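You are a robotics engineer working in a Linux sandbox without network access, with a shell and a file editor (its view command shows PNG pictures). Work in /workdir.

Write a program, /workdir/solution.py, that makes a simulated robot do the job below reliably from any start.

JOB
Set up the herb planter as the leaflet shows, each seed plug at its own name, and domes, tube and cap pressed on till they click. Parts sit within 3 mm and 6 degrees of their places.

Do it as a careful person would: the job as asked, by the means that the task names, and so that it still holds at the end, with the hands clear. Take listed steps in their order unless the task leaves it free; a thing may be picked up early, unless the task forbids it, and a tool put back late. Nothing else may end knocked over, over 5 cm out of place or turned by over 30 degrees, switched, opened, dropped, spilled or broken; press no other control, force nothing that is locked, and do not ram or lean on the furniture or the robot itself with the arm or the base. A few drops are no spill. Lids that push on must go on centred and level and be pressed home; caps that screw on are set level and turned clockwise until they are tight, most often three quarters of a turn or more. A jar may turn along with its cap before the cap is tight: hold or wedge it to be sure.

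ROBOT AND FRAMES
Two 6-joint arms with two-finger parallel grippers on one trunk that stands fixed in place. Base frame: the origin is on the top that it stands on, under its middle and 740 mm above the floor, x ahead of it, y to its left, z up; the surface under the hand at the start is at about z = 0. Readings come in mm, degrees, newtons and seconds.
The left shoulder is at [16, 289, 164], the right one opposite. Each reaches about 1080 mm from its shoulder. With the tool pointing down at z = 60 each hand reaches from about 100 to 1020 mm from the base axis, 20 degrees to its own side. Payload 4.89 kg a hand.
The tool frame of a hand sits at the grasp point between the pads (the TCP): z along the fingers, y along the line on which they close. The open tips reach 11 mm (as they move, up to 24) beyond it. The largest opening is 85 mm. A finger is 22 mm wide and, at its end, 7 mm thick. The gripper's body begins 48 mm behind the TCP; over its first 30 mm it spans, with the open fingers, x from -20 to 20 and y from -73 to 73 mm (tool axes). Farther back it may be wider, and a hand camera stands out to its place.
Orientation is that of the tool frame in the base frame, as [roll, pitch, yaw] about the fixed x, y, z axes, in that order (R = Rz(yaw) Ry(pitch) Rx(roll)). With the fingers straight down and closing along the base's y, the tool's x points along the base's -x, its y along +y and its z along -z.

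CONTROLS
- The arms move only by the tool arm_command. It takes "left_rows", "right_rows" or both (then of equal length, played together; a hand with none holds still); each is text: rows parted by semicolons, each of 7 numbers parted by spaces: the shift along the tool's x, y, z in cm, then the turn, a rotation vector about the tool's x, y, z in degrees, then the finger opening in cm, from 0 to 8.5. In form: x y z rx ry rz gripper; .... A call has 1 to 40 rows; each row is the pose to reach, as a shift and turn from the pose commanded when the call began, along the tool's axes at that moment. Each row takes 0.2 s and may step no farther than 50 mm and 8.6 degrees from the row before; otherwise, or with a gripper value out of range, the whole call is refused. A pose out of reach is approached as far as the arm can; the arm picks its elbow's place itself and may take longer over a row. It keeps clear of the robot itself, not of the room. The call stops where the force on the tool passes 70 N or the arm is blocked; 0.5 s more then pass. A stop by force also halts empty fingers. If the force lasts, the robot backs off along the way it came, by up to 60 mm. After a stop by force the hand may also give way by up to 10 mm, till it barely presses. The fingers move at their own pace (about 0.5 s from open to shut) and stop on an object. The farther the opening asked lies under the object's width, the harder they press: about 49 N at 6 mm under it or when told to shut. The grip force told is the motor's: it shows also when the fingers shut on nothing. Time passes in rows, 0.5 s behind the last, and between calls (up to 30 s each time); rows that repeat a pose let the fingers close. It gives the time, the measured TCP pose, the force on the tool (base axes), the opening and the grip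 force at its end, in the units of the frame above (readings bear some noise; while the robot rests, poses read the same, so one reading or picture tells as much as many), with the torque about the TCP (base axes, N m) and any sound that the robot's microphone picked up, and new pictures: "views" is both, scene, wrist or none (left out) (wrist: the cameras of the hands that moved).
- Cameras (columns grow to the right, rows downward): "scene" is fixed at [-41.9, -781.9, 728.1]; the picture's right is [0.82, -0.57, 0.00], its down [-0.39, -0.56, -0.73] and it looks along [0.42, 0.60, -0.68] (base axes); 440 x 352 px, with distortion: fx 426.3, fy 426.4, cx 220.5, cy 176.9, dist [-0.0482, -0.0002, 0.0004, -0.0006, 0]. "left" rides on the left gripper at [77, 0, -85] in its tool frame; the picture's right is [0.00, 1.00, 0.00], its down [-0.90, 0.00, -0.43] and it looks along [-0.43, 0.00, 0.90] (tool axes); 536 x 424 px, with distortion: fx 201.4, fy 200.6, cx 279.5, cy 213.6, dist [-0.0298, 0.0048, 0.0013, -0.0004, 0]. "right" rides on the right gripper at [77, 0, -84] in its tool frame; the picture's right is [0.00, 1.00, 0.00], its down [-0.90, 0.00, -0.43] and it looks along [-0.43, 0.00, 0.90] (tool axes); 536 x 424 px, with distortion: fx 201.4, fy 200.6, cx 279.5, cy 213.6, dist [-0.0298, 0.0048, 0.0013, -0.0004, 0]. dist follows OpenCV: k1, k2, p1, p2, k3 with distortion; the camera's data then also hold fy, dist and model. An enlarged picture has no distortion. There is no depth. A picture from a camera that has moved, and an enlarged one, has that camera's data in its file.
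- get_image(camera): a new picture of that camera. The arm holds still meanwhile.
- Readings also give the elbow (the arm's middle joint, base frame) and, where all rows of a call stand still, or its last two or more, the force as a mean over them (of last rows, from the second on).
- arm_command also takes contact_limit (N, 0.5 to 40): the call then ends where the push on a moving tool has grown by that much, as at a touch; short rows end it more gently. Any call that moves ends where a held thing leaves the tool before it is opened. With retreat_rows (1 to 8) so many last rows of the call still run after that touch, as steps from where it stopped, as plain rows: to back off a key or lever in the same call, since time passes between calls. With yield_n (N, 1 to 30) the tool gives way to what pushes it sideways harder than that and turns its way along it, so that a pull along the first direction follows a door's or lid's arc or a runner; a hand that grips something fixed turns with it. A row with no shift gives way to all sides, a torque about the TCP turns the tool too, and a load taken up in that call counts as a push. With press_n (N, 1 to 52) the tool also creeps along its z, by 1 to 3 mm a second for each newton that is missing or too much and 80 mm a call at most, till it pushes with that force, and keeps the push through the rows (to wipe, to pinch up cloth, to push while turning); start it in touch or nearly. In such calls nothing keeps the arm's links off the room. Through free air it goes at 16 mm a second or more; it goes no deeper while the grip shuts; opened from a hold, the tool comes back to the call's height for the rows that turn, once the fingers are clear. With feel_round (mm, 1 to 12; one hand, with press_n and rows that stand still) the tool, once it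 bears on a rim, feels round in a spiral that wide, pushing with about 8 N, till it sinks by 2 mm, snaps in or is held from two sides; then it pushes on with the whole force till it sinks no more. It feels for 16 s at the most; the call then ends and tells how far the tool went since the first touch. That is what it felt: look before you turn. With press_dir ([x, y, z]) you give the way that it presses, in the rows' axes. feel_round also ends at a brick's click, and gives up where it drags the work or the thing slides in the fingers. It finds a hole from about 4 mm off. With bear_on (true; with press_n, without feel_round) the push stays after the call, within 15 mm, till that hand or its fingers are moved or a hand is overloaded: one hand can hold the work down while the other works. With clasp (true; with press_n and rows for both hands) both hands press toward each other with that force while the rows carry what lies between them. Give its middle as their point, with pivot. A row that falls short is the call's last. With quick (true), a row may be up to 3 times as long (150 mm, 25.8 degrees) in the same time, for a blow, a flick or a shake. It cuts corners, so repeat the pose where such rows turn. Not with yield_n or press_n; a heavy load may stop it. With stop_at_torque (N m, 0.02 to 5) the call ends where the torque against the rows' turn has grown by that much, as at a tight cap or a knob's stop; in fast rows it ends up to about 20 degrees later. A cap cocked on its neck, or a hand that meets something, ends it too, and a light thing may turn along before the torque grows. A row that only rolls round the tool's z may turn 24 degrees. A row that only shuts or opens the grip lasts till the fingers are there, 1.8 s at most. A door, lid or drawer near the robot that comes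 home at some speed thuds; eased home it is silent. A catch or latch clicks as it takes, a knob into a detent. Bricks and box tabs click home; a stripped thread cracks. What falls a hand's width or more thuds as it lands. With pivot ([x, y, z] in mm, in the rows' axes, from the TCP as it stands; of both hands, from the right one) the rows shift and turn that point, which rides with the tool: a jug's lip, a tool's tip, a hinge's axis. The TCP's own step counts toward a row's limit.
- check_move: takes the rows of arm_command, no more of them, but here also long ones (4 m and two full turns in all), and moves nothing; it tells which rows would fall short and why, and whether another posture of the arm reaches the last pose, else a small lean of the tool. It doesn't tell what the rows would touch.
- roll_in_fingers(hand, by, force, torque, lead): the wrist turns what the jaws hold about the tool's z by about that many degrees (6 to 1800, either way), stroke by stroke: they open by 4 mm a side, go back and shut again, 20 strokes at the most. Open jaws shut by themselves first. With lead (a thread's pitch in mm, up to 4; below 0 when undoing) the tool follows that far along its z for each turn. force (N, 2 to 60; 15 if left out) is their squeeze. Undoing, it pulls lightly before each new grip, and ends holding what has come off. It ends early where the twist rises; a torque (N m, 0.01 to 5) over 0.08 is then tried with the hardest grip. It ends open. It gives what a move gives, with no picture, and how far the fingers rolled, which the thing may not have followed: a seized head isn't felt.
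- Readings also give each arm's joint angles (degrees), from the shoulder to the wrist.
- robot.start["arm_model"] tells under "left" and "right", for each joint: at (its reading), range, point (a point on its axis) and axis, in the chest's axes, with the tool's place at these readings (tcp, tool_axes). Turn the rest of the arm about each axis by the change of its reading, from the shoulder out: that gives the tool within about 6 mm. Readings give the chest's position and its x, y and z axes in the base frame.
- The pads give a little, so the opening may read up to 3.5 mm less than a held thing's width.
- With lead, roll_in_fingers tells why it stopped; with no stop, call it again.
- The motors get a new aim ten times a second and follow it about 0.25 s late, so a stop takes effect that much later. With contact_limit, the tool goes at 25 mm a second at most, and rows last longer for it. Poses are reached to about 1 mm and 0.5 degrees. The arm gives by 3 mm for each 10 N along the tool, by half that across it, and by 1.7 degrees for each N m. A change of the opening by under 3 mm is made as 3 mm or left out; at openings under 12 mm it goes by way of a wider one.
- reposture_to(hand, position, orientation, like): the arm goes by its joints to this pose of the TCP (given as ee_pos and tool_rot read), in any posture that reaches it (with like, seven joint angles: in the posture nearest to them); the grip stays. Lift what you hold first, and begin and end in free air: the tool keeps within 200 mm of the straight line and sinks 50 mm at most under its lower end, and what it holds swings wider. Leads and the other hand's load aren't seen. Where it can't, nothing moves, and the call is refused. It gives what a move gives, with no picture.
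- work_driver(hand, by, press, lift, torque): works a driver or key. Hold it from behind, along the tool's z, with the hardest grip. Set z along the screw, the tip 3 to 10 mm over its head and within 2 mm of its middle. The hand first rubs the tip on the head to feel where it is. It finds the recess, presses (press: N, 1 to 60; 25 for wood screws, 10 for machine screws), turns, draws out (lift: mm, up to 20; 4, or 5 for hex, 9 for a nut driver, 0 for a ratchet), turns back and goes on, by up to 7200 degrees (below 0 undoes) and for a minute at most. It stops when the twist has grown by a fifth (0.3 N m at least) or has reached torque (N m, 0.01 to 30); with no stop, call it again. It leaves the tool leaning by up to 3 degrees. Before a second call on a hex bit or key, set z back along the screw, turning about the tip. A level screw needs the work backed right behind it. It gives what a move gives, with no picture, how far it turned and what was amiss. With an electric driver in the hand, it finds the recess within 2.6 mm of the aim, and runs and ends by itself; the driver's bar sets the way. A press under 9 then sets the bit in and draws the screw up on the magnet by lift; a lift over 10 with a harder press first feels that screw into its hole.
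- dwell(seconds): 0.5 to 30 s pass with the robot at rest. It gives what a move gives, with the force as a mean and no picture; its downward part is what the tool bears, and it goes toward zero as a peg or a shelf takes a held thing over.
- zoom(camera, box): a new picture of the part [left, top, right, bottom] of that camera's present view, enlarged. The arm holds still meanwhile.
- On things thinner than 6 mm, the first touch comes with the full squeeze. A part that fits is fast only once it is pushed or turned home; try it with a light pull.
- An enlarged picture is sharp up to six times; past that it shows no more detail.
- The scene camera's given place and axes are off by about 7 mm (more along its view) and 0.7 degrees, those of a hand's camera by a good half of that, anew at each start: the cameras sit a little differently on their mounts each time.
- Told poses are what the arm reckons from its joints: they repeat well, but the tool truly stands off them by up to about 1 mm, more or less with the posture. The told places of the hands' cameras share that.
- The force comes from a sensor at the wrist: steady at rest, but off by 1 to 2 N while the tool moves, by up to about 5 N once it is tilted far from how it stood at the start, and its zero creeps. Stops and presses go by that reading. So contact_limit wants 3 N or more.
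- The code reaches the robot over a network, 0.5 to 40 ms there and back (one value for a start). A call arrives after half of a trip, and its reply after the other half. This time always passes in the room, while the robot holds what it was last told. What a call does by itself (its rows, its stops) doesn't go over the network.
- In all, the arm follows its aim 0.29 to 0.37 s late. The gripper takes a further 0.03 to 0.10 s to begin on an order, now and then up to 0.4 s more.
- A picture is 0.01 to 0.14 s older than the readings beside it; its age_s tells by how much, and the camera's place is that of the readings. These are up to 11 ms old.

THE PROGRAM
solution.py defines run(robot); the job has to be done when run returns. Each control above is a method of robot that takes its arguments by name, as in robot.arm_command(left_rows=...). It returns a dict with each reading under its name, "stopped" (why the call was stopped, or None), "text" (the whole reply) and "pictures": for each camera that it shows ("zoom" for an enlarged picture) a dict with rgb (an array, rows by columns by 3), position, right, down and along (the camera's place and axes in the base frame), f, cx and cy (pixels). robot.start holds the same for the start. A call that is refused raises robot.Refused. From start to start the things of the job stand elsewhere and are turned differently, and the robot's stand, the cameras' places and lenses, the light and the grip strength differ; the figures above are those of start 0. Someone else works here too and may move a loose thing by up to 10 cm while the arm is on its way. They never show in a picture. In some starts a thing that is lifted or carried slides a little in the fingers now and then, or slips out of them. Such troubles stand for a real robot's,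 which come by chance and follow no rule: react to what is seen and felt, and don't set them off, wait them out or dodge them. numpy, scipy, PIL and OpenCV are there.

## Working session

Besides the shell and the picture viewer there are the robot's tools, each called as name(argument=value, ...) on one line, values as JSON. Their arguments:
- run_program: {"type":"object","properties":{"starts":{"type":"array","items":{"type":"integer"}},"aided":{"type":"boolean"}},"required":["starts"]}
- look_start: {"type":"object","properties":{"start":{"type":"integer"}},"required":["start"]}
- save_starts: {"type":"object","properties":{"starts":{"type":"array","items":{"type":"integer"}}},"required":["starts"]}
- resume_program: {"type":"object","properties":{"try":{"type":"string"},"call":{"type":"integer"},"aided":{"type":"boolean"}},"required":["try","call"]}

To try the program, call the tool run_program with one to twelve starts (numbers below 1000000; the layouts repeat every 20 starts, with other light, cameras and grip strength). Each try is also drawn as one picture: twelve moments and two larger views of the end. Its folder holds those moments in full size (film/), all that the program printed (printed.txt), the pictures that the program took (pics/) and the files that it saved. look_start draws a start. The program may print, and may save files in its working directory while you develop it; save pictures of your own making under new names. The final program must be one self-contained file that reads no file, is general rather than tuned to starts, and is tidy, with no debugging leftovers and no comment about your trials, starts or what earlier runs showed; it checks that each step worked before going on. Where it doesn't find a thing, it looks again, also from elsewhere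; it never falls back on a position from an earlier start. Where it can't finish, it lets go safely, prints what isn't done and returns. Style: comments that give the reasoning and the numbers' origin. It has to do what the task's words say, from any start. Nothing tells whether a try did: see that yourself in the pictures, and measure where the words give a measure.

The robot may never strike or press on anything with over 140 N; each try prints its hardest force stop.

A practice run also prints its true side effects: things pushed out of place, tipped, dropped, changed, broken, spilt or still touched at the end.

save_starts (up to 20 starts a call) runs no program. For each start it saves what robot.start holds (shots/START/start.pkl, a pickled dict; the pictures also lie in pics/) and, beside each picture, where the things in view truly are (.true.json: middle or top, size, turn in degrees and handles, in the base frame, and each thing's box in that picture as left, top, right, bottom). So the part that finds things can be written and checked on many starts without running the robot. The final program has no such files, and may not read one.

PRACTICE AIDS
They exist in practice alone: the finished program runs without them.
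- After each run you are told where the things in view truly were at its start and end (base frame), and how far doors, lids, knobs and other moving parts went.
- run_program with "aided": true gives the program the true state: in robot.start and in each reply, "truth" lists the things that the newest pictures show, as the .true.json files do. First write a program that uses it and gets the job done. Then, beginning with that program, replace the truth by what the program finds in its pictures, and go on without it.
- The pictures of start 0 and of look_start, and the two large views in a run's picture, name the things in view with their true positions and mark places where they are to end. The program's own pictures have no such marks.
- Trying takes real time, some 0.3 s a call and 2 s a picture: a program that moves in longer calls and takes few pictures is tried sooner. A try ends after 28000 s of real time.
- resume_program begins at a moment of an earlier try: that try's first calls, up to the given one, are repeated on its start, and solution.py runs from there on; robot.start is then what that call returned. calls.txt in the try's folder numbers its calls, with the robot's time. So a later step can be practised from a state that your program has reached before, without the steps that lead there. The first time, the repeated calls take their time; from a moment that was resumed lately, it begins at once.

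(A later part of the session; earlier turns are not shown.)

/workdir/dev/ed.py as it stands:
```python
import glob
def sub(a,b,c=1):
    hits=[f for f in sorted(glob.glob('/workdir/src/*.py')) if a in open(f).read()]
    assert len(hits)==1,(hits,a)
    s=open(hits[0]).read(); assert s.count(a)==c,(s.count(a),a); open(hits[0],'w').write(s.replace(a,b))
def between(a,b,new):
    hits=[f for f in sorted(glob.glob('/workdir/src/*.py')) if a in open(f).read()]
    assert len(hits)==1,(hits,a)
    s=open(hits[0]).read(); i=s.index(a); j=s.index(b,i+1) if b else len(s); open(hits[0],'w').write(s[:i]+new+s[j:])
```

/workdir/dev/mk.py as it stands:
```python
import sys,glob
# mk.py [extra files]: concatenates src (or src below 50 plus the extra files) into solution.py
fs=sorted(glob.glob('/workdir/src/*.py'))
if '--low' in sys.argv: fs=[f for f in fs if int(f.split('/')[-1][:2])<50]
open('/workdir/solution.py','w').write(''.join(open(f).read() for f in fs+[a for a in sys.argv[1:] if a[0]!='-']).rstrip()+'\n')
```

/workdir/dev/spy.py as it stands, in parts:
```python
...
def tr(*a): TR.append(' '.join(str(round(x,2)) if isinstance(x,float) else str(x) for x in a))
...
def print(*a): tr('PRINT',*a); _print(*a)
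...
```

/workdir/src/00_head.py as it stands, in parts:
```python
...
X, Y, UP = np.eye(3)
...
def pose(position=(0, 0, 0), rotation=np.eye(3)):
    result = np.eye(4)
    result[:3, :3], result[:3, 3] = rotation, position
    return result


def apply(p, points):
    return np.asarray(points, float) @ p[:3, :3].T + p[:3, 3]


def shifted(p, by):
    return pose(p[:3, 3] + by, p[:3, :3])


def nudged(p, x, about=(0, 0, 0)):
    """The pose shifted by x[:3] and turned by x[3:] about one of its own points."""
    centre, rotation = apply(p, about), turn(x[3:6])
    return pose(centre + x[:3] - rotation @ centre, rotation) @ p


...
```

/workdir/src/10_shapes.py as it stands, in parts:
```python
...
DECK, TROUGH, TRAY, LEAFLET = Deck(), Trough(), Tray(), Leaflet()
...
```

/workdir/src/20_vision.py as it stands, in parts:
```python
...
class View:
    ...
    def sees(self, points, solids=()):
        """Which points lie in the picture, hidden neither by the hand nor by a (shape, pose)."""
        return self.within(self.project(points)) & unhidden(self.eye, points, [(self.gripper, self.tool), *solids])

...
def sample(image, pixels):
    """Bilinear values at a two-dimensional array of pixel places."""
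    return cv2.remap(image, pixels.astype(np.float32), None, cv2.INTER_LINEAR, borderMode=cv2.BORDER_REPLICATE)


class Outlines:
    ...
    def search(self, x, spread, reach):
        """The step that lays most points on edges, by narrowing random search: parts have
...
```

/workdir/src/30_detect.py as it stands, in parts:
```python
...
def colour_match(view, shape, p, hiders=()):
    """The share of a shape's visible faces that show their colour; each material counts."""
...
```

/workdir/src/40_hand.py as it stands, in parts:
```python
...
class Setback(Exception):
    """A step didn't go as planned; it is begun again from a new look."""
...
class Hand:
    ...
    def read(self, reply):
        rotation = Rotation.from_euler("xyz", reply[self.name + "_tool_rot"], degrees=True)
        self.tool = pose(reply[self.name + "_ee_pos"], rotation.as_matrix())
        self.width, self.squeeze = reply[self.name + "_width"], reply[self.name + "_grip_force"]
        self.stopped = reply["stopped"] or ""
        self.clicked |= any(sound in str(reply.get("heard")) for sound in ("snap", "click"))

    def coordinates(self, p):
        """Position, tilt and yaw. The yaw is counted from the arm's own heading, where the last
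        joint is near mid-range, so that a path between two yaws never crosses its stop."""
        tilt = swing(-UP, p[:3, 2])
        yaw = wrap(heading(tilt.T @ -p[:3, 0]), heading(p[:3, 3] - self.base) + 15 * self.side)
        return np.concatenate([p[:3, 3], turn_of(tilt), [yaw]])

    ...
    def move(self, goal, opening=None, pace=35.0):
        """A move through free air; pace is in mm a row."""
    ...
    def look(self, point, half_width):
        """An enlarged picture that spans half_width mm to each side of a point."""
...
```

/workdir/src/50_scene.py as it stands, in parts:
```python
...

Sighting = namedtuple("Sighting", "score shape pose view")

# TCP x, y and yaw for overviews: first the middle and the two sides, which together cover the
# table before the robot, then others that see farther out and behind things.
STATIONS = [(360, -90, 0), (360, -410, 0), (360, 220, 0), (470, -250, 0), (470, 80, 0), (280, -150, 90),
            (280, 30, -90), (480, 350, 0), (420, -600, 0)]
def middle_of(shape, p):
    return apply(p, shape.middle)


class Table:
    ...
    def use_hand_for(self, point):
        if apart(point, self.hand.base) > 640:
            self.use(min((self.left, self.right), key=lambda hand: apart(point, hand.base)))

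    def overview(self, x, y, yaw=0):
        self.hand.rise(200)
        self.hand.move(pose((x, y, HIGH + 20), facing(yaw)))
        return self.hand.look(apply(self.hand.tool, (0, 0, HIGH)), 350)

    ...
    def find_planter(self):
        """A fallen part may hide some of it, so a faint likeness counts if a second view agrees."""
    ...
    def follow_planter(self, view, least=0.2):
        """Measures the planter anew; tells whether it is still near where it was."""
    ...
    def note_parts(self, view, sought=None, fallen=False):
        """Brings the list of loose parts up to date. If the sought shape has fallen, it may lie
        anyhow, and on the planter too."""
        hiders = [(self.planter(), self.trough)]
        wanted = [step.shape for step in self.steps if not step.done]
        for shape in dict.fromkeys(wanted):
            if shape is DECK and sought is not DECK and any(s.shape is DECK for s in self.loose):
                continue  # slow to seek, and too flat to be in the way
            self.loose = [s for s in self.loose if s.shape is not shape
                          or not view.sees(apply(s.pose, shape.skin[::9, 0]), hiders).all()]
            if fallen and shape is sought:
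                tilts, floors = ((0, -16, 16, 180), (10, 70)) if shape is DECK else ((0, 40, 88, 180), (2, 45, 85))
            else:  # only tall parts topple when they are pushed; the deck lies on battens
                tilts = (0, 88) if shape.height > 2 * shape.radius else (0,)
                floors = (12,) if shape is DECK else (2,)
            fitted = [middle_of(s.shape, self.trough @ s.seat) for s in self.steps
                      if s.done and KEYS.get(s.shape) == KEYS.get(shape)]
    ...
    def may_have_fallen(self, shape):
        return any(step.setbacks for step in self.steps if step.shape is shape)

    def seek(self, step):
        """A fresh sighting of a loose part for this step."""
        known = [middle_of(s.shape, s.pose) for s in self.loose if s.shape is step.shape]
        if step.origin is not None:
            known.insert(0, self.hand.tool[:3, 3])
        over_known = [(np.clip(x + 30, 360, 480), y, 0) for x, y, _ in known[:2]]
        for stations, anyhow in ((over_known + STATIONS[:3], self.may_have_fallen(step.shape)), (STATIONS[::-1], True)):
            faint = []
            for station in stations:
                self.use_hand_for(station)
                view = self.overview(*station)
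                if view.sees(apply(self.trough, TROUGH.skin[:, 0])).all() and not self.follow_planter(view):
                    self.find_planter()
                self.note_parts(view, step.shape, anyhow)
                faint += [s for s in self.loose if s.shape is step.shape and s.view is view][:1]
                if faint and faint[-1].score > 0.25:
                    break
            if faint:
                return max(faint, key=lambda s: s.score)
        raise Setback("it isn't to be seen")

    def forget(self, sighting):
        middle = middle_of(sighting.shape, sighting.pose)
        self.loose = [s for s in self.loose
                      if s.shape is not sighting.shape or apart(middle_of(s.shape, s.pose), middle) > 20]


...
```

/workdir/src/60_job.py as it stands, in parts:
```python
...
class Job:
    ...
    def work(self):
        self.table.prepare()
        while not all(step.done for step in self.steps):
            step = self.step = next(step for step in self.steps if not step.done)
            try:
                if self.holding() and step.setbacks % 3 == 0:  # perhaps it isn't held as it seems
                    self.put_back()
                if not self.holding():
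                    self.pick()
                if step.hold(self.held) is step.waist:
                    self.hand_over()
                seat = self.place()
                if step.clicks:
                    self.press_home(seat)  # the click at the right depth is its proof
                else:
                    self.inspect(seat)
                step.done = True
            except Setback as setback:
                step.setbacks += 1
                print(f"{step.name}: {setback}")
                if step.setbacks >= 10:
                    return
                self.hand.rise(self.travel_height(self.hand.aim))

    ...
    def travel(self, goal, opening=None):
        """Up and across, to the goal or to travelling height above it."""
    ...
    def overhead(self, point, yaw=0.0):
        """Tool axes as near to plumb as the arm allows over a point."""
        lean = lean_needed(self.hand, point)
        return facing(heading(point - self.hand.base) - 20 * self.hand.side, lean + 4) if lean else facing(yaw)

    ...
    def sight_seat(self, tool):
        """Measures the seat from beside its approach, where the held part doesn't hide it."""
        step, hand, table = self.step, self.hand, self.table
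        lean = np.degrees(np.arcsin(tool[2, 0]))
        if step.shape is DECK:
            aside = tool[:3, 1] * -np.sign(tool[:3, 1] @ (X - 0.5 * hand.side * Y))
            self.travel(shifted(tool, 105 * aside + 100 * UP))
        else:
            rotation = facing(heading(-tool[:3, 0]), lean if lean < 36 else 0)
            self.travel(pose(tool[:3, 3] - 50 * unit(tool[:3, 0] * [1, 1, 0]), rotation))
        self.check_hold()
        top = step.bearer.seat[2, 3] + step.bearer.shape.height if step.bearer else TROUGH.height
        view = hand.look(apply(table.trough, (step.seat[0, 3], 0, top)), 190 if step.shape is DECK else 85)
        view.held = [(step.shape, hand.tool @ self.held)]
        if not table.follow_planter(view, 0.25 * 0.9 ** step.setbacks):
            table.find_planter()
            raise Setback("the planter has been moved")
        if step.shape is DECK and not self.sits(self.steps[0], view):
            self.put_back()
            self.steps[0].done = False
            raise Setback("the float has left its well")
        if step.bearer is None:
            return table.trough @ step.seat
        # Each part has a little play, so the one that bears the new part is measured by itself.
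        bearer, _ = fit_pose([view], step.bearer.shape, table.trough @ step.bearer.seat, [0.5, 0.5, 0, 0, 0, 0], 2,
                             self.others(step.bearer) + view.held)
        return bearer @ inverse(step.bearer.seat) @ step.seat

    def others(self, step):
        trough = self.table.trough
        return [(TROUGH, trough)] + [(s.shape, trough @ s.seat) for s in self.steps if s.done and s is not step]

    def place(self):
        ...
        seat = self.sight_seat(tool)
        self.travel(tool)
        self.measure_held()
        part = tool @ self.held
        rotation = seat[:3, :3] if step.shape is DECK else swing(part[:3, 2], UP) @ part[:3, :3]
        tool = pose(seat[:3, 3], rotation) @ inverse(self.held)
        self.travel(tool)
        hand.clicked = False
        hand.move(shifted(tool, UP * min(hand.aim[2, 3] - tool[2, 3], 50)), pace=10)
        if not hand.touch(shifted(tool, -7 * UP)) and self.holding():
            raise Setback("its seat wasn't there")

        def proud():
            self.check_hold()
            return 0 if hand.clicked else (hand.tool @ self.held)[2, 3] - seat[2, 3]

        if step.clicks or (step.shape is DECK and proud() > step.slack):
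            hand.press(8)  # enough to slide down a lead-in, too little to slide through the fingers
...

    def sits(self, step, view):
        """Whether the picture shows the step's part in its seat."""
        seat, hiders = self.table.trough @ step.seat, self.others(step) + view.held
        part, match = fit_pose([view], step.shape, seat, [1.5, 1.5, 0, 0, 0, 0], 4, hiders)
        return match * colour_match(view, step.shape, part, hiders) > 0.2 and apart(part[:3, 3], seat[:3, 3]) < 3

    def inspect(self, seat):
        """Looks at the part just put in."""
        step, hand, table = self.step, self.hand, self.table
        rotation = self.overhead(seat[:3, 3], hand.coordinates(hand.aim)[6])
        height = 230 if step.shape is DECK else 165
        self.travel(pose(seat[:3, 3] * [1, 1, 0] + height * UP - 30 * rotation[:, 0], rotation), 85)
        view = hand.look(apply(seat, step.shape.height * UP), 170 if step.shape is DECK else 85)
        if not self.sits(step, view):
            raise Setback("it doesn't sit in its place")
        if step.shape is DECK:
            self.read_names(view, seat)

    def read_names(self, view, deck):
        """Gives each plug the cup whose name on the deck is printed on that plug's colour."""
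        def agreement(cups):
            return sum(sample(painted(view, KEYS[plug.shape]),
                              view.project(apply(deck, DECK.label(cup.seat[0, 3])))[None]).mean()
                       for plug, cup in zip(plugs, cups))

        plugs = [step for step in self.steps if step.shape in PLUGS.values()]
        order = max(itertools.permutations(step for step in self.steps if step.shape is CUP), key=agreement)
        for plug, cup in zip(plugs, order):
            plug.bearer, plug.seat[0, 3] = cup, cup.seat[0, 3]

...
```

```bash
cd /workdir && sed -n 84,166p runs/017_start14/trace.txt | grep -v "rise" | sed -E 's/(loose [0-9.]+).*(DECK [^;]*);.*/\1 \2/' | cut -c1-150; grep -n "loose" runs/017_start14/trace.txt | head -4 | sed -E 's/(loose [0-9.]+).*(DECK [^;]*);.*/\1 \2/' | cut -c1-100
```

```text
57 115.2 float inspect/travel/_dmove/move [259.8, -53.9, 165.3] [179.9, -0.4, 147.2] F [0.1, 0.4, -0.2] w 85.0 0.0    
58 float inspect/look PIC 21
     fit inspect/sits/fit_pose [ 0.7 -0.1  0.   0.   0.   0. ] 0.58
60 122.0 deck pick/seek/use_hand_for/use/park/_dmove/move [401.7, 620.0, 339.3] [180.0, 0.2, 179.9] F [-0.3, -0.8, -0.1] w 85.0 0.1    
61 123.9 deck pick/seek/overview/_dmove/move [381.8, -468.4, 360.0] [-179.8, 0.1, -179.9] F [0.0, 0.1, 0.7] w 85.0 0.1    
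62 deck pick/seek/overview/look PIC 22
     loose 8.75 DECK 0.27 [ 332. -648.   22.] 0
63 135.1 deck pick/locate/travel/_dmove/move [332.0, -648.4, 190.0] [-179.9, 0.1, -179.9] F [0.2, -0.2, 0.3] w 85.0 0.0    
64 deck pick/locate/measure/look PIC 23
     fit pick/locate/measure/fit_pose [-1.3 -2.1 -5.5 -0.2 -0.3  0.1] 0.14
     fit pick/locate/measure/fit_pose [ 0.4 -0.   0.   0.   0.   0. ] 0.06
PRINT deck: it isn't where it was seen
66 140.7 deck pick/seek/overview/_dmove/move [359.4, -89.8, 359.6] [-179.8, 0.0, -179.9] F [-0.1, -0.3, 0.0] w 85.0 0.1    
67 deck pick/seek/overview/look PIC 24
     fit pick/seek/follow_planter/fit_pose [0.3 0.7 0.  0.  0.  0.2] 0.66
     loose 49.44 DECK 0.27 [563. 283.  49.] 21
     TRUTH deck [458 343  18] 4;
68 174.8 deck pick/use_hand_for/use/park/_dmove/move [399.4, -620.5, 339.2] [-179.9, 0.1, -179.9] F [0.1, 0.0, -0.5] w 85.0 0.0    
69 178.1 deck pick/locate/travel/_dmove/move [561.9, 282.4, 189.9] [-179.9, -0.3, 179.9] F [-0.2, 0.2, 0.6] w 85.0 0.0    
70 deck pick/locate/measure/look PIC 25
     fit pick/locate/measure/fit_pose [ 0.1 -0.4  0.5 -0.4 -0.4  0.2] 0.08
     fit pick/locate/measure/fit_pose [-0.  0.  0.  0.  0.  0.] 0.03
PRINT deck: it isn't where it was seen
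72 182.8 deck pick/seek/overview/_dmove/move [359.8, -90.5, 359.6] [180.0, -0.3, 179.9] F [0.8, 0.2, 0.2] w 85.0 0.1    
73 deck pick/seek/overview/look PIC 26
     fit pick/seek/follow_planter/fit_pose [ 0.4 -1.3  0.   0.   0.  -0.3] 0.66
     loose 38.93 DECK 0.30 [539. 239. 110.] 18
     TRUTH deck [458 343  18] 4;
74 216.1 deck pick/locate/travel/_dmove/move [539.5, 239.6, 239.5] [-179.9, -0.2, 179.9] F [-0.2, -0.5, 0.4] w 85.0 0.0    
75 deck pick/locate/measure/look PIC 27
     fit pick/locate/measure/fit_pose [-0.  -0.5  0.6 -0.3 -0.4  0.1] 0.1
     fit pick/locate/measure/fit_pose [ 0.2 -0.1  0.   0.   0.   0. ] 0.02
PRINT deck: it isn't where it was seen
76 219.6 deck pick/seek/overview/_dmove/move [360.3, -90.5, 359.6] [179.8, 0.0, 180.0] F [0.7, 0.5, 0.1] w 85.0 0.1    
77 deck pick/seek/overview/look PIC 28
     fit pick/seek/follow_planter/fit_pose [-0.1 -0.2  0.   0.   0.   0. ] 0.66
     loose 37.3 DECK 0.21 [ 536. -233.   53.] 16
     TRUTH deck [458 343  18] 4;
78 254.6 deck pick/seek/use_hand_for/use/park/_dmove/move [399.5, 620.0, 340.0] [-179.8, 0.1, -180.0] F [0.5, -1.2, 0.8] w 85.0 0.0    
79 256.9 deck pick/seek/overview/_dmove/move [359.6, -410.3, 359.9] [-179.8, 0.1, -179.9] F [0.1, -0.6, -0.4] w 85.0 0.1    
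80 deck pick/seek/overview/look PIC 29
     loose 41.47 DECK 0.27 [ 418. -600.  109.] 14
     TRUTH deck [458 343  18] 4;
81 289.2 deck pick/locate/travel/_dmove/move [417.3, -600.1, 238.4] [179.8, -0.1, -179.9] F [-0.3, -0.4, 0.2] w 85.0 0.1    
82 deck pick/locate/measure/look PIC 30
     fit pick/locate/measure/fit_pose [ -0.5   1.1   0.8 -12.7   2.4   1.7] 0.15
     fit pick/locate/measure/fit_pose [-0.2  0.   0.   0.   0.   0. ] 0.03
PRINT deck: it isn't where it was seen
83 293.6 deck pick/seek/overview/_dmove/move [361.0, -89.6, 359.9] [179.9, 0.0, -179.9] F [-1.0, -0.2, -0.5] w 85.0 0.0    
84 deck pick/seek/overview/look PIC 31
     fit pick/seek/follow_planter/fit_pose [-0.5  1.7  0.   0.   0.   0.3] 0.67
     loose 45.4 DECK 0.20 [ 574. -239.   48.] 21
     TRUTH deck [458 343  18] 4;
85 326.5 deck pick/seek/overview/_dmove/move [359.9, -410.1, 359.8] [179.8, 0.0, -179.9] F [-0.2, -0.1, 0.4] w 85.0 0.0    
86 deck pick/seek/overview/look PIC 32
     loose 38.04 DECK 0.20 [ 574. -239.   48.] 21
     TRUTH deck [458 343  18] 4;
87 358.8 deck pick/seek/use_hand_for/use/park/_dmove/move [399.1, -620.2, 339.6] [180.0, -0.2, 179.7] F [0.2, 0.7, -0.3] w 85.0 0.1    
88 362.1 deck pick/seek/overview/_dmove/move [359.7, 219.7, 359.7] [179.9, 0.0, -180.0] F [0.5, 0.2, 0.5] w 85.0 0.1    
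89 deck pick/seek/overview/look PIC 33
     loose 35.47 DECK 0.57 [459. 343.  17.] 4
     TRUTH deck [458 343  18] 4;
90 394.3 deck pick/locate/travel/_dmove/move [458.5, 343.2, 189.7] [179.8, 0.0, -180.0] F [-0.1, -0.1, 0.7] w 85.0 0.0    
91 deck pick/locate/measure/look PIC 34
     fit pick/locate/measure/fit_pose [-0.4 -0.2  0.6  0.5 -0.1  0.1] 0.68
     fit pick/locate/measure/fit_pose [-0. -0.  0.  0.  0.  0.] 0.68
     part [458.  342.7  11.6] 4.03
93 396.4 deck pick/travel/_dmove/move [459.1, 342.2, 142.3] [-178.1, -3.4, 146.7] F [0.8, -0.4, 0.9] w 74.5 0.0    
94 398.1 deck pick/_dmove/move [459.6, 342.3, 64.6] [-178.0, -3.5, 146.8] F [0.2, -0.4, 1.0] w 74.5 0.0    
95 deck pick/measure/look PIC 35
     fit pick/measure/fit_pose [-0.1  0.1 -0.7 -0.1  0.1 -0. ] 0.56
     fit pick/measure/fit_pose [-0.7  0.3  0.   0.   0.   0. ] 0.73
     part [457.2 343.2  10.9] 4.16
96 399.4 deck pick/_dmove/move [458.5, 343.1, 56.4] [-178.0, -3.5, 146.8] F [0.4, -0.2, 0.7] w 74.5 0.0    
97 401.1 deck pick/touch [458.6, 343.0, 32.2] [-177.9, -3.5, 146.8] F [0.6, 0.1, 0.7] w 74.5 0.1    
98 402.4 deck pick/close_on/grip [458.6, 343.0, 32.3] [-177.9, -3.5, 146.3] F [0.5, 0.2, 1.5] w 56.2 42.9    
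101 405.8 deck place/sight_seat/travel/_dmove/move [389.8, 343.2, 158.8] [-177.9, -3.5, 146.3] F [1.2, -0.1, -0.2] w 56.2 42.2    
102 408.0 deck place/sight_seat/travel/_dmove [320.7, 111.9, 188.4] [-179.9, -0.6, -177.5] F [0.9, 0.4, 0.1] w 65.1 0.0    thud
103 409.1 deck place/sight_seat/travel/_dmove/grip [320.7, 112.0, 188.4] [-179.9, -0.6, -177.5] F [0.9, 0.3, 0.4] w 46.4 0.1    
27:     loose 9.12 DECK 0.19 [ 352. -468.   20.] 4
53:     loose 2.61 DECK 0.19 [ 352. -468.   20.] 4
56:     loose 3.18 DECK 0.19 [ 352. -468.   20.] 4
59:     loose 2.37 DECK 0.19 [ 352. -468.   20.] 4
```

```bash
cd /workdir && cat > dev/s1.py <<'E'
import glob,re,collections,sys
R=collections.defaultdict(lambda:([],[]))
key={'float':'FLOAT','deck':'DECK','cup':'CUP','green':'green','purple':'purple','yellow':'yellow','dome':'DOME','tube':'TUBE','cap':'CAP'}
for f in sorted(sum((glob.glob('runs/%s_*/trace.txt'%a) for a in sys.argv[1:]),[])):
    last=None; cur=None; st=None
    for l in open(f):
        if 'pick/seek/overview/look' in l: st=key[l.split()[1]]
        elif l.startswith('     loose') and st:
            m=re.search(st+r' ([0-9.]+) ',l); cur=(st,float(m.group(1))) if m else None
        elif 'pick/close_on/grip' in l and cur: R[cur[0]][0].append(cur[1]); cur=None
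        elif "isn't where" in l and cur: R[cur[0]][1].append(cur[1]); cur=None
for k,(a,b) in R.items(): print(k,len(a),sorted(a)[:8],'| false/moved',sorted(b))
E
python dev/s1.py 015 016 017
```

```text
CUP 23 [0.27, 0.43, 0.46, 0.46, 0.51, 0.52, 0.53, 0.54] | false/moved [0.49, 0.53, 0.59, 0.67, 0.67]
FLOAT 8 [0.42, 0.43, 0.59, 0.62, 0.63, 0.67, 0.72, 0.81] | false/moved [0.16, 0.18, 0.18, 0.2, 0.21, 0.22, 0.29, 0.29, 0.53]
DOME 24 [0.27, 0.29, 0.43, 0.43, 0.45, 0.48, 0.5, 0.52] | false/moved [0.48, 0.62, 0.69, 0.69]
green 9 [0.53, 0.55, 0.55, 0.55, 0.63, 0.63, 0.66, 0.66] | false/moved [0.59]
DECK 10 [0.46, 0.51, 0.51, 0.55, 0.57, 0.57, 0.57, 0.57] | false/moved [0.27, 0.27, 0.27, 0.3]
purple 7 [0.38, 0.4, 0.43, 0.58, 0.67, 0.78, 0.81] | false/moved []
yellow 8 [0.5, 0.59, 0.68, 0.71, 0.86, 0.9, 0.91, 0.93] | false/moved []
TUBE 12 [0.35, 0.35, 0.36, 0.37, 0.39, 0.4, 0.46, 0.47] | false/moved []
CAP 12 [0.45, 0.46, 0.53, 0.55, 0.56, 0.56, 0.56, 0.57] | false/moved []
```

```bash
cd /workdir && grep -h "PRINT" runs/01[567]_*/trace.txt | sed -E 's/PRINT [a-z0-9 ]+: //' | cut -c1-90 | sort | uniq -c; cat > /tmp/e.py <<'E'
exec(open('/workdir/dev/ed.py').read())
sub('''Sighting = namedtuple("Sighting", "score shape pose view")
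''','''Sighting = namedtuple("Sighting", "score shape pose view")
SURE = 0.35  # look-alikes, such as any straight edge on the wooden table for the deck, score less
''')
sub('''            if shape is DECK and sought is not DECK and any(s.shape is DECK for s in self.loose):
                continue  # slow to seek, and too flat to be in the way
''','''            if shape is DECK and sought is not DECK and any(s.shape is DECK and s.score > SURE for s in self.loose):
                continue  # slow to seek, and too flat to be in the way
''')
between('''    def seek(self, step):''','''    def forget(''','''    def seek(self, step):
        """A fresh sighting of a loose part for this step: the first sure one, else the best of all."""
        known = [middle_of(s.shape, s.pose) for s in self.loose if s.shape is step.shape]
        if step.origin is not None:  # it has been in the fingers, so it may lie under them
            known.insert(0, self.hand.tool[:3, 3])
        likely = [(np.clip(x + 30, 360, 480), y, 0) for x, y, _ in known[:2]] + STATIONS[:3]
        faint = []
        for count, station in enumerate(likely + STATIONS[::-1]):
            self.use_hand_for(station)
            view = self.overview(*station)
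            if view.sees(apply(self.trough, TROUGH.skin[:, 0])).all() and not self.follow_planter(view):
                self.find_planter()
            self.note_parts(view, step.shape, count >= len(likely) or self.may_have_fallen(step.shape))
            faint += [s for s in self.loose if s.shape is step.shape and s.view is view][:1]
            if faint and faint[-1].score > SURE:
                break
        if not faint:
            raise Setback("it isn't to be seen")
        return max(faint, key=lambda s: s.score)

''')
between('''    def inspect(self, seat):''','''    def read_names(''','''    def view_seat(self):
        """A picture of the step's seat from straight above, between the open fingers."""
        step, hand, seat = self.step, self.hand, self.table.trough @ self.step.seat
        rotation = self.overhead(seat[:3, 3], hand.coordinates(hand.aim)[6])
        height, half_width = (230, 170) if step.shape is DECK else (165, 85)
        self.travel(pose(seat[:3, 3] * [1, 1, 0] + height * UP - 30 * rotation[:, 0], rotation), 85)
        return hand.look(apply(seat, step.shape.height * UP), half_width)

    def inspect(self):
        """Looks at the part just put in. The planter may have been moved from under it."""
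        step, table, view = self.step, self.table, self.view_seat()
        if not table.follow_planter(view, [(step.shape, table.trough @ step.seat)]):
            table.find_planter()
            view = self.view_seat()
        if not self.sits(step, view):
            raise Setback("it doesn't sit in its place")
        if step.shape is DECK:
            self.read_names(view, table.trough @ step.seat)

''')
sub("self.inspect(seat)","self.inspect()")
E
python /tmp/e.py; grep -n "view.held\|self.held = \[\]\|follow_planter" src/*.py
```

```text
     60 DROPPED
      5 PRINT Not done: dome 3, tube, cap
      2 PRINT Not done: float, deck, cup 1, cup 2, cup 3, green plug, purple plug, yellow plug, do
      1 PRINT Not done: green plug, purple plug, yellow plug, dome 1, dome 2, dome 3, tube, cap
     18 PRINT The planter is set up.
      1 PRINT the left camera's views of the trough don't agree
     53 it caught on the rim of its seat
      1 it doesn't sit in its place
     23 it isn't where it was seen
      1 the fingers didn't close on it
     10 the fingers met something on the way down
      1 the left hand stopped short: stopped in row 5 (left hand): the held thing left the tool; t
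      1 the left hand stopped short: stopped in row 8 (left hand): the held thing left the tool; t
src/20_vision.py:15:        self.held = []  # the (shape, pose) in the fingers, if any
src/50_scene.py:149:    def follow_planter(self, view, least=0.2):
src/50_scene.py:152:        p, match = fit_pose([view], planter, self.trough, [2, 2, 0, 0, 0, 0.7], 7, view.held)
src/50_scene.py:153:        if match * colour_match(view, planter, p, view.held) < least:
src/50_scene.py:202:            if view.sees(apply(self.trough, TROUGH.skin[:, 0])).all() and not self.follow_planter(view):
src/60_job.py:317:        view.held = [(step.shape, hand.tool @ self.held)]
src/60_job.py:318:        if not table.follow_planter(view, 0.25 * 0.9 ** step.setbacks):
src/60_job.py:329:                             self.others(step.bearer) + view.held)
src/60_job.py:390:        seat, hiders = self.table.trough @ step.seat, self.others(step) + view.held
src/60_job.py:405:        if not table.follow_planter(view, [(step.shape, table.trough @ step.seat)]):
```

```bash
cd /workdir && cat > /tmp/e.py <<'E'
exec(open('/workdir/dev/ed.py').read())
sub('''        self.held = []  # the (shape, pose) in the fingers, if any
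''','')
sub("def follow_planter(self, view, least=0.2):","def follow_planter(self, view, hiders=(), least=0.2):")
sub("[2, 2, 0, 0, 0, 0.7], 7, view.held)","[2, 2, 0, 0, 0, 0.7], 7, hiders)")
sub("colour_match(view, planter, p, view.held)","colour_match(view, planter, p, hiders)")
sub('''        view.held = [(step.shape, hand.tool @ self.held)]
        if not table.follow_planter(view, 0.25 * 0.9 ** step.setbacks):''','''        held = [(step.shape, hand.tool @ self.held)]
        if not table.follow_planter(view, held, 0.25 * 0.9 ** step.setbacks):''')
sub("not self.sits(self.steps[0], view):","not self.sits(self.steps[0], view, held):")
sub("self.others(step.bearer) + view.held)","self.others(step.bearer) + held)")
sub("def sits(self, step, view):","def sits(self, step, view, held=()):")
sub("self.table.trough @ step.seat, self.others(step) + view.held","self.table.trough @ step.seat, [*self.others(step), *held]")
sub('''        hand.move(shifted(tool, UP * min(hand.aim[2, 3] - tool[2, 3], 50)), pace=10)
''','')
E
python /tmp/e.py; cat > dev/shove.py <<'E'


# ---- development: the belief about the planter's place is spoiled, as if it had been moved
import random as _r2
SH={}
def _shove(j,when,seat=None):
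    if not SH:
        R=_r2.Random(repr(j.hand.robot.start["pictures"]["left"]["rgb"].sum())+'s'); SH['R']=R
        for s,w in zip(R.sample(j.steps,5),('before','before','during','during','after')): SH[s.name]=w
        tr('SHOVES',SH)
    if SH.get(j.step.name)!=when: return seat
    SH.pop(j.step.name); R=SH['R']; a=R.uniform(0,6.28); d=R.uniform(25,70)
    new=nudged(j.table.trough,np.array([d*np.cos(a),d*np.sin(a),0,0,0,R.uniform(-20,20)]))
    D=new@inverse(j.table.trough); j.table.trough=new; print('SHOVED',j.step.name,when)
    return None if seat is None else D@seat
_place,_sight=Job.place,Job.sight_seat
def _p(j): _shove(j,'before'); return _shove(j,'after',_place(j))
def _s(j,t): return _shove(j,'during',_sight(j,t))
Job.place,Job.sight_seat=_p,_s
E
python dev/mk.py dev/spy.py dev/shove.py && python -c "import solution"
```

```text
(no output)
```

run_program(starts=[14,1,4,7,10,18], aided=true)

```text
start 14: the program ran to its end; ended at 784 s after 477 calls; force stops 0; side effects: none; picture: runs/018_start14/film.png
truly, at the start (base frame, mm): herb trough middle [324.0, -25.0, 40.0], turned -173.0 degrees; cork float middle [205.0, 238.0, 53.0], turned -90.0 degrees; oak pot deck middle [458.0, 343.0, 18.0], turned 147.0 degrees; seed cup middle [294.0, 404.0, 35.0], turned -90.0 degrees; basil seed plug middle [202.0, -390.0, 29.0], turned -118.0 degrees; seed cup middle [294.0, 322.0, 35.0], turned -90.0 degrees; chives seed plug middle [143.0, -107.0, 25.0], turned -130.0 degrees; seed cup middle [370.0, 117.0, 31.0], turned 110.0 degrees; thyme seed plug middle [199.0, -310.0, 29.0], turned -38.0 degrees; seed dome middle [302.0, -199.0, 22.0], turned -71.0 degrees; seed dome middle [294.0, -306.0, 22.0], turned -88.0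 degrees; seed dome middle [297.0, -386.0, 22.0], turned -88.0 degrees; water level tube middle [204.0, 388.0, 32.0], turned -90.0 degrees; filler cap middle [394.0, -302.0, 13.0], turned -88.0 degrees; herb planter leaflet middle [589.0, 13.0, 133.0], turned -89.0 degrees; blue t-shirt middle [299.0, 555.0, 39.0], its own corners (two of the hem, then the upper outer ends) [[303.0, 478.0, 7.0], [272.0, 561.0, 2.0], [399.0, 575.0, 1.0], [227.0, 499.0, 3.0]], the middle of its top edge [374.0, 616.0, 7.0], 15% lying open
truly, at the end (base frame, mm): herb trough middle [324.0, -25.0, 40.0], turned -173.0 degrees; cork float middle [236.0, -37.0, 65.0], turned -93.0 degrees; oak pot deck middle [325.0, -26.0, 76.0], turned -173.0 degrees; seed cup middle [348.0, -23.0, 71.0], turned -119.0 degrees; seed cup middle [408.0, -14.0, 71.0], turned -92.0 degrees; seed cup middle [286.0, -31.0, 71.0], turned 131.0 degrees; seed dome middle [348.0, -23.0, 114.0], turned -113.0 degrees; seed dome middle [286.0, -31.0, 114.0], turned -44.0 degrees; seed dome middle [408.0, -14.0, 114.0], turned -80.0 degrees; water level tube middle [236.0, -38.0, 100.0], turned 117.0 degrees; filler cap middle [236.0, -38.0, 128.0], turned -50.0 degrees; blue t-shirt middle [299.0, 555.0, 39.0], its own corners (two of the hem, then the upper outer ends) [[303.0, 478.0, 7.0], [272.0, 561.0, 2.0], [399.0, 575.0, 1.0], [227.0, 499.0, 3.0]], the middle of its top edge [374.0, 616.0, 7.0], 15% lying open
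SHOVED cup 1 before
cup 1: the planter has been moved
SHOVED cup 2 during
cup 2: it caught on the rim of its seat
cup 2: the planter has been moved
SHOVED cup 3 after
dome 2: it isn't where it was seen
SHOVED dome 2 during
dome 2: it caught on the rim of its seat
dome 2: the planter has been moved
SHOVED cap before
cap: the planter has been moved
The planter is set up.

start 1: the program ran to its end; ended at 898 s after 520 calls; force stops 0; side effects: none; picture: runs/018_start1/film.png
truly, at the start (base frame, mm): herb trough middle [330.0, -87.0, 40.0], turned -96.0 degrees; cork float middle [255.0, 125.0, 53.0], turned -90.0 degrees; oak pot deck middle [466.0, 203.0, 22.0], turned -105.0 degrees; seed cup middle [345.0, 290.0, 35.0], turned -90.0 degrees; seed cup middle [345.0, 208.0, 35.0], turned -90.0 degrees; chives seed plug middle [202.0, -197.0, 25.0], turned -175.0 degrees; seed cup middle [463.0, -48.0, 31.0], turned 9.0 degrees; thyme seed plug middle [255.0, -385.0, 29.0], turned -40.0 degrees; seed dome middle [316.0, -306.0, 22.0], turned 16.0 degrees; seed dome middle [350.0, -385.0, 22.0], turned -90.0 degrees; seed dome middle [350.0, -465.0, 22.0], turned -90.0 degrees; water level tube middle [255.0, 275.0, 32.0], turned -90.0 degrees; filler cap middle [450.0, -385.0, 13.0], turned -90.0 degrees; herb planter leaflet middle [635.0, -90.0, 133.0], turned -90.0 degrees; first herb planter tray middle [350.0, 205.0, 8.0], turned -90.0 degrees; second herb planter tray middle [350.0, -385.0, 6.0], turned -90.0 degrees
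truly, at the end (base frame, mm): herb trough middle [331.0, -86.0, 40.0], turned -97.0 degrees; cork float middle [321.0, -175.0, 65.0], turned -96.0 degrees; oak pot deck middle [331.0, -86.0, 76.0], turned -97.0 degrees; seed cup middle [333.0, -64.0, 71.0], turned -126.0 degrees; seed cup middle [342.0, -2.0, 71.0], turned -107.0 degrees; seed cup middle [327.0, -125.0, 71.0], turned -54.0 degrees; seed dome middle [327.0, -125.0, 114.0], turned 60.0 degrees; seed dome middle [342.0, -2.0, 114.0], turned -68.0 degrees; seed dome middle [333.0, -64.0, 114.0], turned -9.0 degrees; water level tube middle [321.0, -175.0, 100.0], turned -147.0 degrees; filler cap middle [321.0, -175.0, 128.0], turned -50.0 degrees; blue t-shirt middle [349.0, 456.0, 39.0], its own corners (two of the hem, then the upper outer ends) [[353.0, 378.0, 7.0], [322.0, 461.0, 2.0], [448.0, 475.0, 1.0], [277.0, 399.0, 3.0]], the middle of its top edge [424.0, 516.0, 7.0], 15% lying open; second herb planter tray middle [350.0, -385.0, 6.0], turned -90.0 degrees
SHOVED deck during
deck: it caught on the rim of its seat
deck: the planter has been moved
SHOVED cup 3 before
cup 3: the planter has been moved
purple plug: it isn't where it was seen
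SHOVED dome 1 after
dome 1: it didn't stay on its seat
SHOVED dome 3 before
dome 3: the planter has been moved
SHOVED tube during
tube: its seat wasn't there
tube: the planter has been moved
The planter is set up.

start 4: the program ran to its end; ended at 667 s after 420 calls; force stops 0; side effects: none; picture: runs/018_start4/film.png
truly, at the start (base frame, mm): herb trough middle [334.0, -127.0, 40.0], turned -90.0 degrees; cork float middle [254.0, 77.0, 53.0], turned -88.0 degrees; oak pot deck middle [446.0, 165.0, 22.0], turned -88.0 degrees; seed cup middle [338.0, 246.0, 35.0], turned -88.0 degrees; basil seed plug middle [260.0, -532.0, 29.0], turned -120.0 degrees; seed cup middle [341.0, 164.0, 35.0], turned -88.0 degrees; chives seed plug middle [217.0, -224.0, 25.0], turned -163.0 degrees; seed cup middle [457.0, -249.0, 31.0], turned -170.0 degrees; thyme seed plug middle [261.0, -452.0, 29.0], turned -40.0 degrees; seed dome middle [329.0, -349.0, 22.0], turned 147.0 degrees; seed dome middle [356.0, -453.0, 22.0], turned -90.0 degrees; seed dome middle [355.0, -533.0, 22.0], turned -90.0 degrees; water level tube middle [248.0, 227.0, 32.0], turned -88.0 degrees; filler cap middle [456.0, -453.0, 13.0], turned -90.0 degrees; first herb planter tray middle [346.0, 161.0, 8.0], turned -88.0 degrees; herb planter leaflet middle [638.0, -135.0, 133.0], turned -90.0 degrees
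truly, at the end (base frame, mm): herb trough middle [334.0, -128.0, 40.0], turned -90.0 degrees; cork float middle [335.0, -218.0, 65.0], turned -88.0 degrees; oak pot deck middle [334.0, -127.0, 76.0], turned -90.0 degrees; seed cup middle [333.0, -105.0, 71.0], turned -118.0 degrees; seed cup middle [334.0, -43.0, 71.0], turned -107.0 degrees; seed cup middle [333.0, -168.0, 71.0], turned -134.0 degrees; seed dome middle [333.0, -168.0, 114.0], turned 119.0 degrees; seed dome middle [333.0, -105.0, 114.0], turned -51.0 degrees; seed dome middle [334.0, -43.0, 114.0], turned -23.0 degrees; water level tube middle [334.0, -217.0, 100.0], turned -128.0 degrees; filler cap middle [334.0, -217.0, 128.0], turned -31.0 degrees; blue t-shirt middle [349.0, 406.0, 39.0], its own corners (two of the hem, then the upper outer ends) [[353.0, 328.0, 7.0], [322.0, 411.0, 2.0], [448.0, 425.0, 1.0], [277.0, 349.0, 3.0]], the middle of its top edge [424.0, 466.0, 7.0], 15% lying open; second herb planter tray middle [356.0, -453.0, 6.0], turned -90.0 degrees
SHOVED deck before
deck: the planter has been moved
SHOVED cup 1 after
SHOVED green plug before
green plug: the planter has been moved
SHOVED dome 3 during
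dome 3: its seat wasn't there
dome 3: the planter has been moved
SHOVED tube during
tube: it caught on the rim of its seat
tube: the planter has been moved
The planter is set up.

start 7: the program ran to its end; ended at 155 s after 80 calls; force stops 0; side effects: herb deck is still touched; picture: runs/018_start7/film.png
truly, at the start (base frame, mm): herb trough middle [301.0, -100.0, 40.0], turned -87.0 degrees; cork float middle [215.0, 136.0, 53.0], turned -89.0 degrees; oak pot deck middle [408.0, 220.0, 22.0], turned -89.0 degrees; seed cup middle [301.0, 303.0, 35.0], turned -89.0 degrees; basil seed plug middle [204.0, -467.0, 29.0], turned -120.0 degrees; seed cup middle [303.0, 221.0, 35.0], turned -89.0 degrees; chives seed plug middle [198.0, -273.0, 29.0], turned 168.0 degrees; seed cup middle [418.0, -78.0, 31.0], turned -165.0 degrees; thyme seed plug middle [204.0, -387.0, 29.0], turned -40.0 degrees; seed dome middle [299.0, -307.0, 22.0], turned -90.0 degrees; seed dome middle [299.0, -387.0, 22.0], turned -90.0 degrees; seed dome middle [299.0, -467.0, 22.0], turned -90.0 degrees; water level tube middle [211.0, 286.0, 32.0], turned -89.0 degrees; filler cap middle [399.0, -387.0, 13.0], turned -90.0 degrees; herb planter leaflet middle [585.0, -90.0, 133.0], turned -90.0 degrees; second herb planter tray middle [299.0, -387.0, 6.0], turned -90.0 degrees
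truly, at the end (base frame, mm): herb trough middle [301.0, -100.0, 40.0], turned -87.0 degrees; cork float middle [306.0, -189.0, 65.0], turned -95.0 degrees; oak pot deck middle [471.0, -250.0, 345.0], turned 0.0 degrees; seed cup middle [301.0, 303.0, 35.0], turned -89.0 degrees; basil seed plug middle [204.0, -467.0, 29.0], turned -120.0 degrees; seed cup middle [303.0, 221.0, 35.0], turned -89.0 degrees; chives seed plug middle [198.0, -273.0, 29.0], turned 168.0 degrees; seed cup middle [418.0, -78.0, 31.0], turned -165.0 degrees; thyme seed plug middle [204.0, -387.0, 29.0], turned -40.0 degrees; seed dome middle [299.0, -307.0, 22.0], turned -90.0 degrees; seed dome middle [299.0, -387.0, 22.0], turned -90.0 degrees; seed dome middle [299.0, -467.0, 22.0], turned -90.0 degrees; water level tube middle [211.0, 286.0, 32.0], turned -89.0 degrees; filler cap middle [399.0, -387.0, 13.0], turned -90.0 degrees; herb planter leaflet middle [585.0, -90.0, 133.0], turned -90.0 degrees; second herb planter tray middle [299.0, -387.0, 6.0], turned -90.0 degrees
SHOVED deck before
                                                ~~~~~~^^^
  File "solution.py", line 1451, in place
    seat = self.sight_seat(tool)
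  File "solution.py", line 1625, in _s
    def _s(j,t): return _shove(j,'during',_sight(j,t))
                                          ~~~~~~^^^^^
  File "solution.py", line 1587, in w
    t=time.process_time(); r=f(*a,**k); post(r,time.process_time()-t,*a); return r
                             ~^^^^^^^^
  File "solution.py", line 1430, in sight_seat
    table.find_planter()
    ~~~~~~~~~~~~~~~~~~^^
  File "solution.py", line 1587, in w
    t=time.process_time(); r=f(*a,**k); post(r,time.process_time()-t,*a); return r
                             ~^^^^^^^^
  File "solution.py", line 1033, in find_planter
    earlier += [p[:3, 3]] * (score > 0.12)
               ~~~~~~~~~~~^~~~~~~~~~~~~~~~
TypeError: can't multiply sequence by non-int of type 'numpy.bool'

start 10: the program ran to its end; ended at 693 s after 432 calls; force stops 0; side effects: none; picture: runs/018_start10/film.png
truly, at the start (base frame, mm): herb trough middle [370.0, -90.0, 40.0], turned -90.0 degrees; cork float middle [314.0, 135.0, 53.0], turned -91.0 degrees; oak pot deck middle [510.0, 213.0, 22.0], turned -91.0 degrees; seed cup middle [406.0, 299.0, 35.0], turned -91.0 degrees; basil seed plug middle [305.0, -465.0, 29.0], turned -120.0 degrees; seed cup middle [405.0, 217.0, 35.0], turned -91.0 degrees; chives seed plug middle [261.0, -303.0, 29.0], turned -45.0 degrees; seed cup middle [504.0, -100.0, 31.0], turned 139.0 degrees; thyme seed plug middle [305.0, -385.0, 29.0], turned -40.0 degrees; seed dome middle [383.0, -310.0, 22.0], turned -34.0 degrees; seed dome middle [400.0, -385.0, 22.0], turned -90.0 degrees; seed dome middle [400.0, -465.0, 22.0], turned -90.0 degrees; water level tube middle [315.0, 285.0, 32.0], turned -91.0 degrees; filler cap middle [500.0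, -385.0, 13.0], turned -90.0 degrees; herb planter leaflet middle [690.0, -133.0, 133.0], turned -89.0 degrees; second herb planter tray middle [400.0, -385.0, 6.0], turned -90.0 degrees
truly, at the end (base frame, mm): herb trough middle [370.0, -90.0, 40.0], turned -90.0 degrees; cork float middle [370.0, -180.0, 65.0], turned -90.0 degrees; oak pot deck middle [370.0, -89.0, 76.0], turned -90.0 degrees; seed cup middle [371.0, -5.0, 71.0], turned -101.0 degrees; seed cup middle [370.0, -67.0, 71.0], turned -121.0 degrees; seed cup middle [371.0, -129.0, 71.0], turned 169.0 degrees; seed dome middle [371.0, -5.0, 114.0], turned 16.0 degrees; seed dome middle [371.0, -129.0, 114.0], turned -43.0 degrees; seed dome middle [370.0, -67.0, 114.0], turned 3.0 degrees; water level tube middle [370.0, -179.0, 100.0], turned -140.0 degrees; filler cap middle [370.0, -179.0, 128.0], turned -30.0 degrees; blue t-shirt middle [399.0, 456.0, 39.0], its own corners (two of the hem, then the upper outer ends) [[403.0, 378.0, 7.0], [372.0, 461.0, 2.0], [498.0, 475.0, 1.0], [327.0, 399.0, 3.0]], the middle of its top edge [474.0, 516.0, 7.0], 15% lying open; second herb planter tray middle [400.0, -385.0, 6.0], turned -90.0 degrees
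SHOVED float during
float: it caught on the rim of its seat
float: the planter has been moved
SHOVED cup 1 after
SHOVED green plug during
green plug: its seat wasn't there
green plug: the planter has been moved
SHOVED dome 1 before
dome 1: the planter has been moved
SHOVED cap before
cap: the planter has been moved
The planter is set up.

start 18: the program ran to its end; ended at 1868 s after 1033 calls; force stops 0; side effects: none; picture: runs/018_start18/film.png
truly, at the start (base frame, mm): herb trough middle [321.0, -137.0, 40.0], turned 1.0 degrees; cork float middle [262.0, 73.0, 53.0], turned -87.0 degrees; oak pot deck middle [510.0, 212.0, 20.0], turned -169.0 degrees; seed cup middle [342.0, 243.0, 35.0], turned -87.0 degrees; basil seed plug middle [261.0, -524.0, 29.0], turned -121.0 degrees; seed cup middle [347.0, 161.0, 35.0], turned -87.0 degrees; chives seed plug middle [258.0, -262.0, 25.0], turned 49.0 degrees; seed cup middle [342.0, 53.0, 35.0], turned -21.0 degrees; thyme seed plug middle [262.0, -444.0, 29.0], turned -41.0 degrees; seed dome middle [330.0, -349.0, 22.0], turned -175.0 degrees; seed dome middle [357.0, -445.0, 22.0], turned -91.0 degrees; seed dome middle [356.0, -525.0, 22.0], turned -91.0 degrees; water level tube middle [253.0, 223.0, 32.0], turned -87.0 degrees; filler cap middle [457.0, -446.0, 13.0], turned -91.0 degrees; herb planter leaflet middle [641.0, -122.0, 133.0], turned -91.0 degrees; second herb planter tray middle [357.0, -445.0, 6.0], turned -91.0 degrees
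truly, at the end (base frame, mm): herb trough middle [321.0, -137.0, 40.0], turned 1.0 degrees; oak pot deck middle [321.0, -137.0, 76.0], turned 1.0 degrees; seed cup middle [238.0, -139.0, 71.0], turned -78.0 degrees; seed cup middle [299.0, -138.0, 71.0], turned -74.0 degrees; seed cup middle [361.0, -137.0, 71.0], turned 12.0 degrees; seed dome middle [361.0, -137.0, 114.0], turned 134.0 degrees; seed dome middle [299.0, -138.0, 114.0], turned -69.0 degrees; seed dome middle [238.0, -139.0, 114.0], turned -29.0 degrees; water level tube middle [411.0, -136.0, 100.0], turned -85.0 degrees; filler cap middle [411.0, -136.0, 129.0], turned -69.0 degrees; blue t-shirt middle [349.0, 406.0, 39.0], its own corners (two of the hem, then the upper outer ends) [[353.0, 328.0, 7.0], [322.0, 411.0, 2.0], [448.0, 425.0, 1.0], [277.0, 349.0, 3.0]], the middle of its top edge [424.0, 466.0, 7.0], 15% lying open; second herb planter tray middle [357.0, -445.0, 6.0], turned -91.0 degrees
SHOVED cup 2 before
cup 2: the planter has been moved
SHOVED purple plug during
purple plug: it doesn't sit in its place
purple plug: it isn't where it was seen
purple plug: it isn't where it was seen
purple plug: the fingers didn't close on it
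purple plug: it isn't where it was seen
purple plug: the fingers didn't close on it
purple plug: the fingers didn't close on it
purple plug: it isn't where it was seen
SHOVED yellow plug before
yellow plug: the planter has been moved
SHOVED dome 2 during
dome 2: its seat wasn't there
dome 2: the planter has been moved
SHOVED cap after
cap: it didn't stay on its seat
cap: it isn't where it was seen
cap: it isn't where it was seen
cap: it isn't where it was seen
cap: it isn't where it was seen
cap: it isn't where it was seen
cap: it isn't where it was seen
cap: it isn't where it was seen
cap: it isn't where it was seen
cap: it isn't where it was seen
Not done: cap
```

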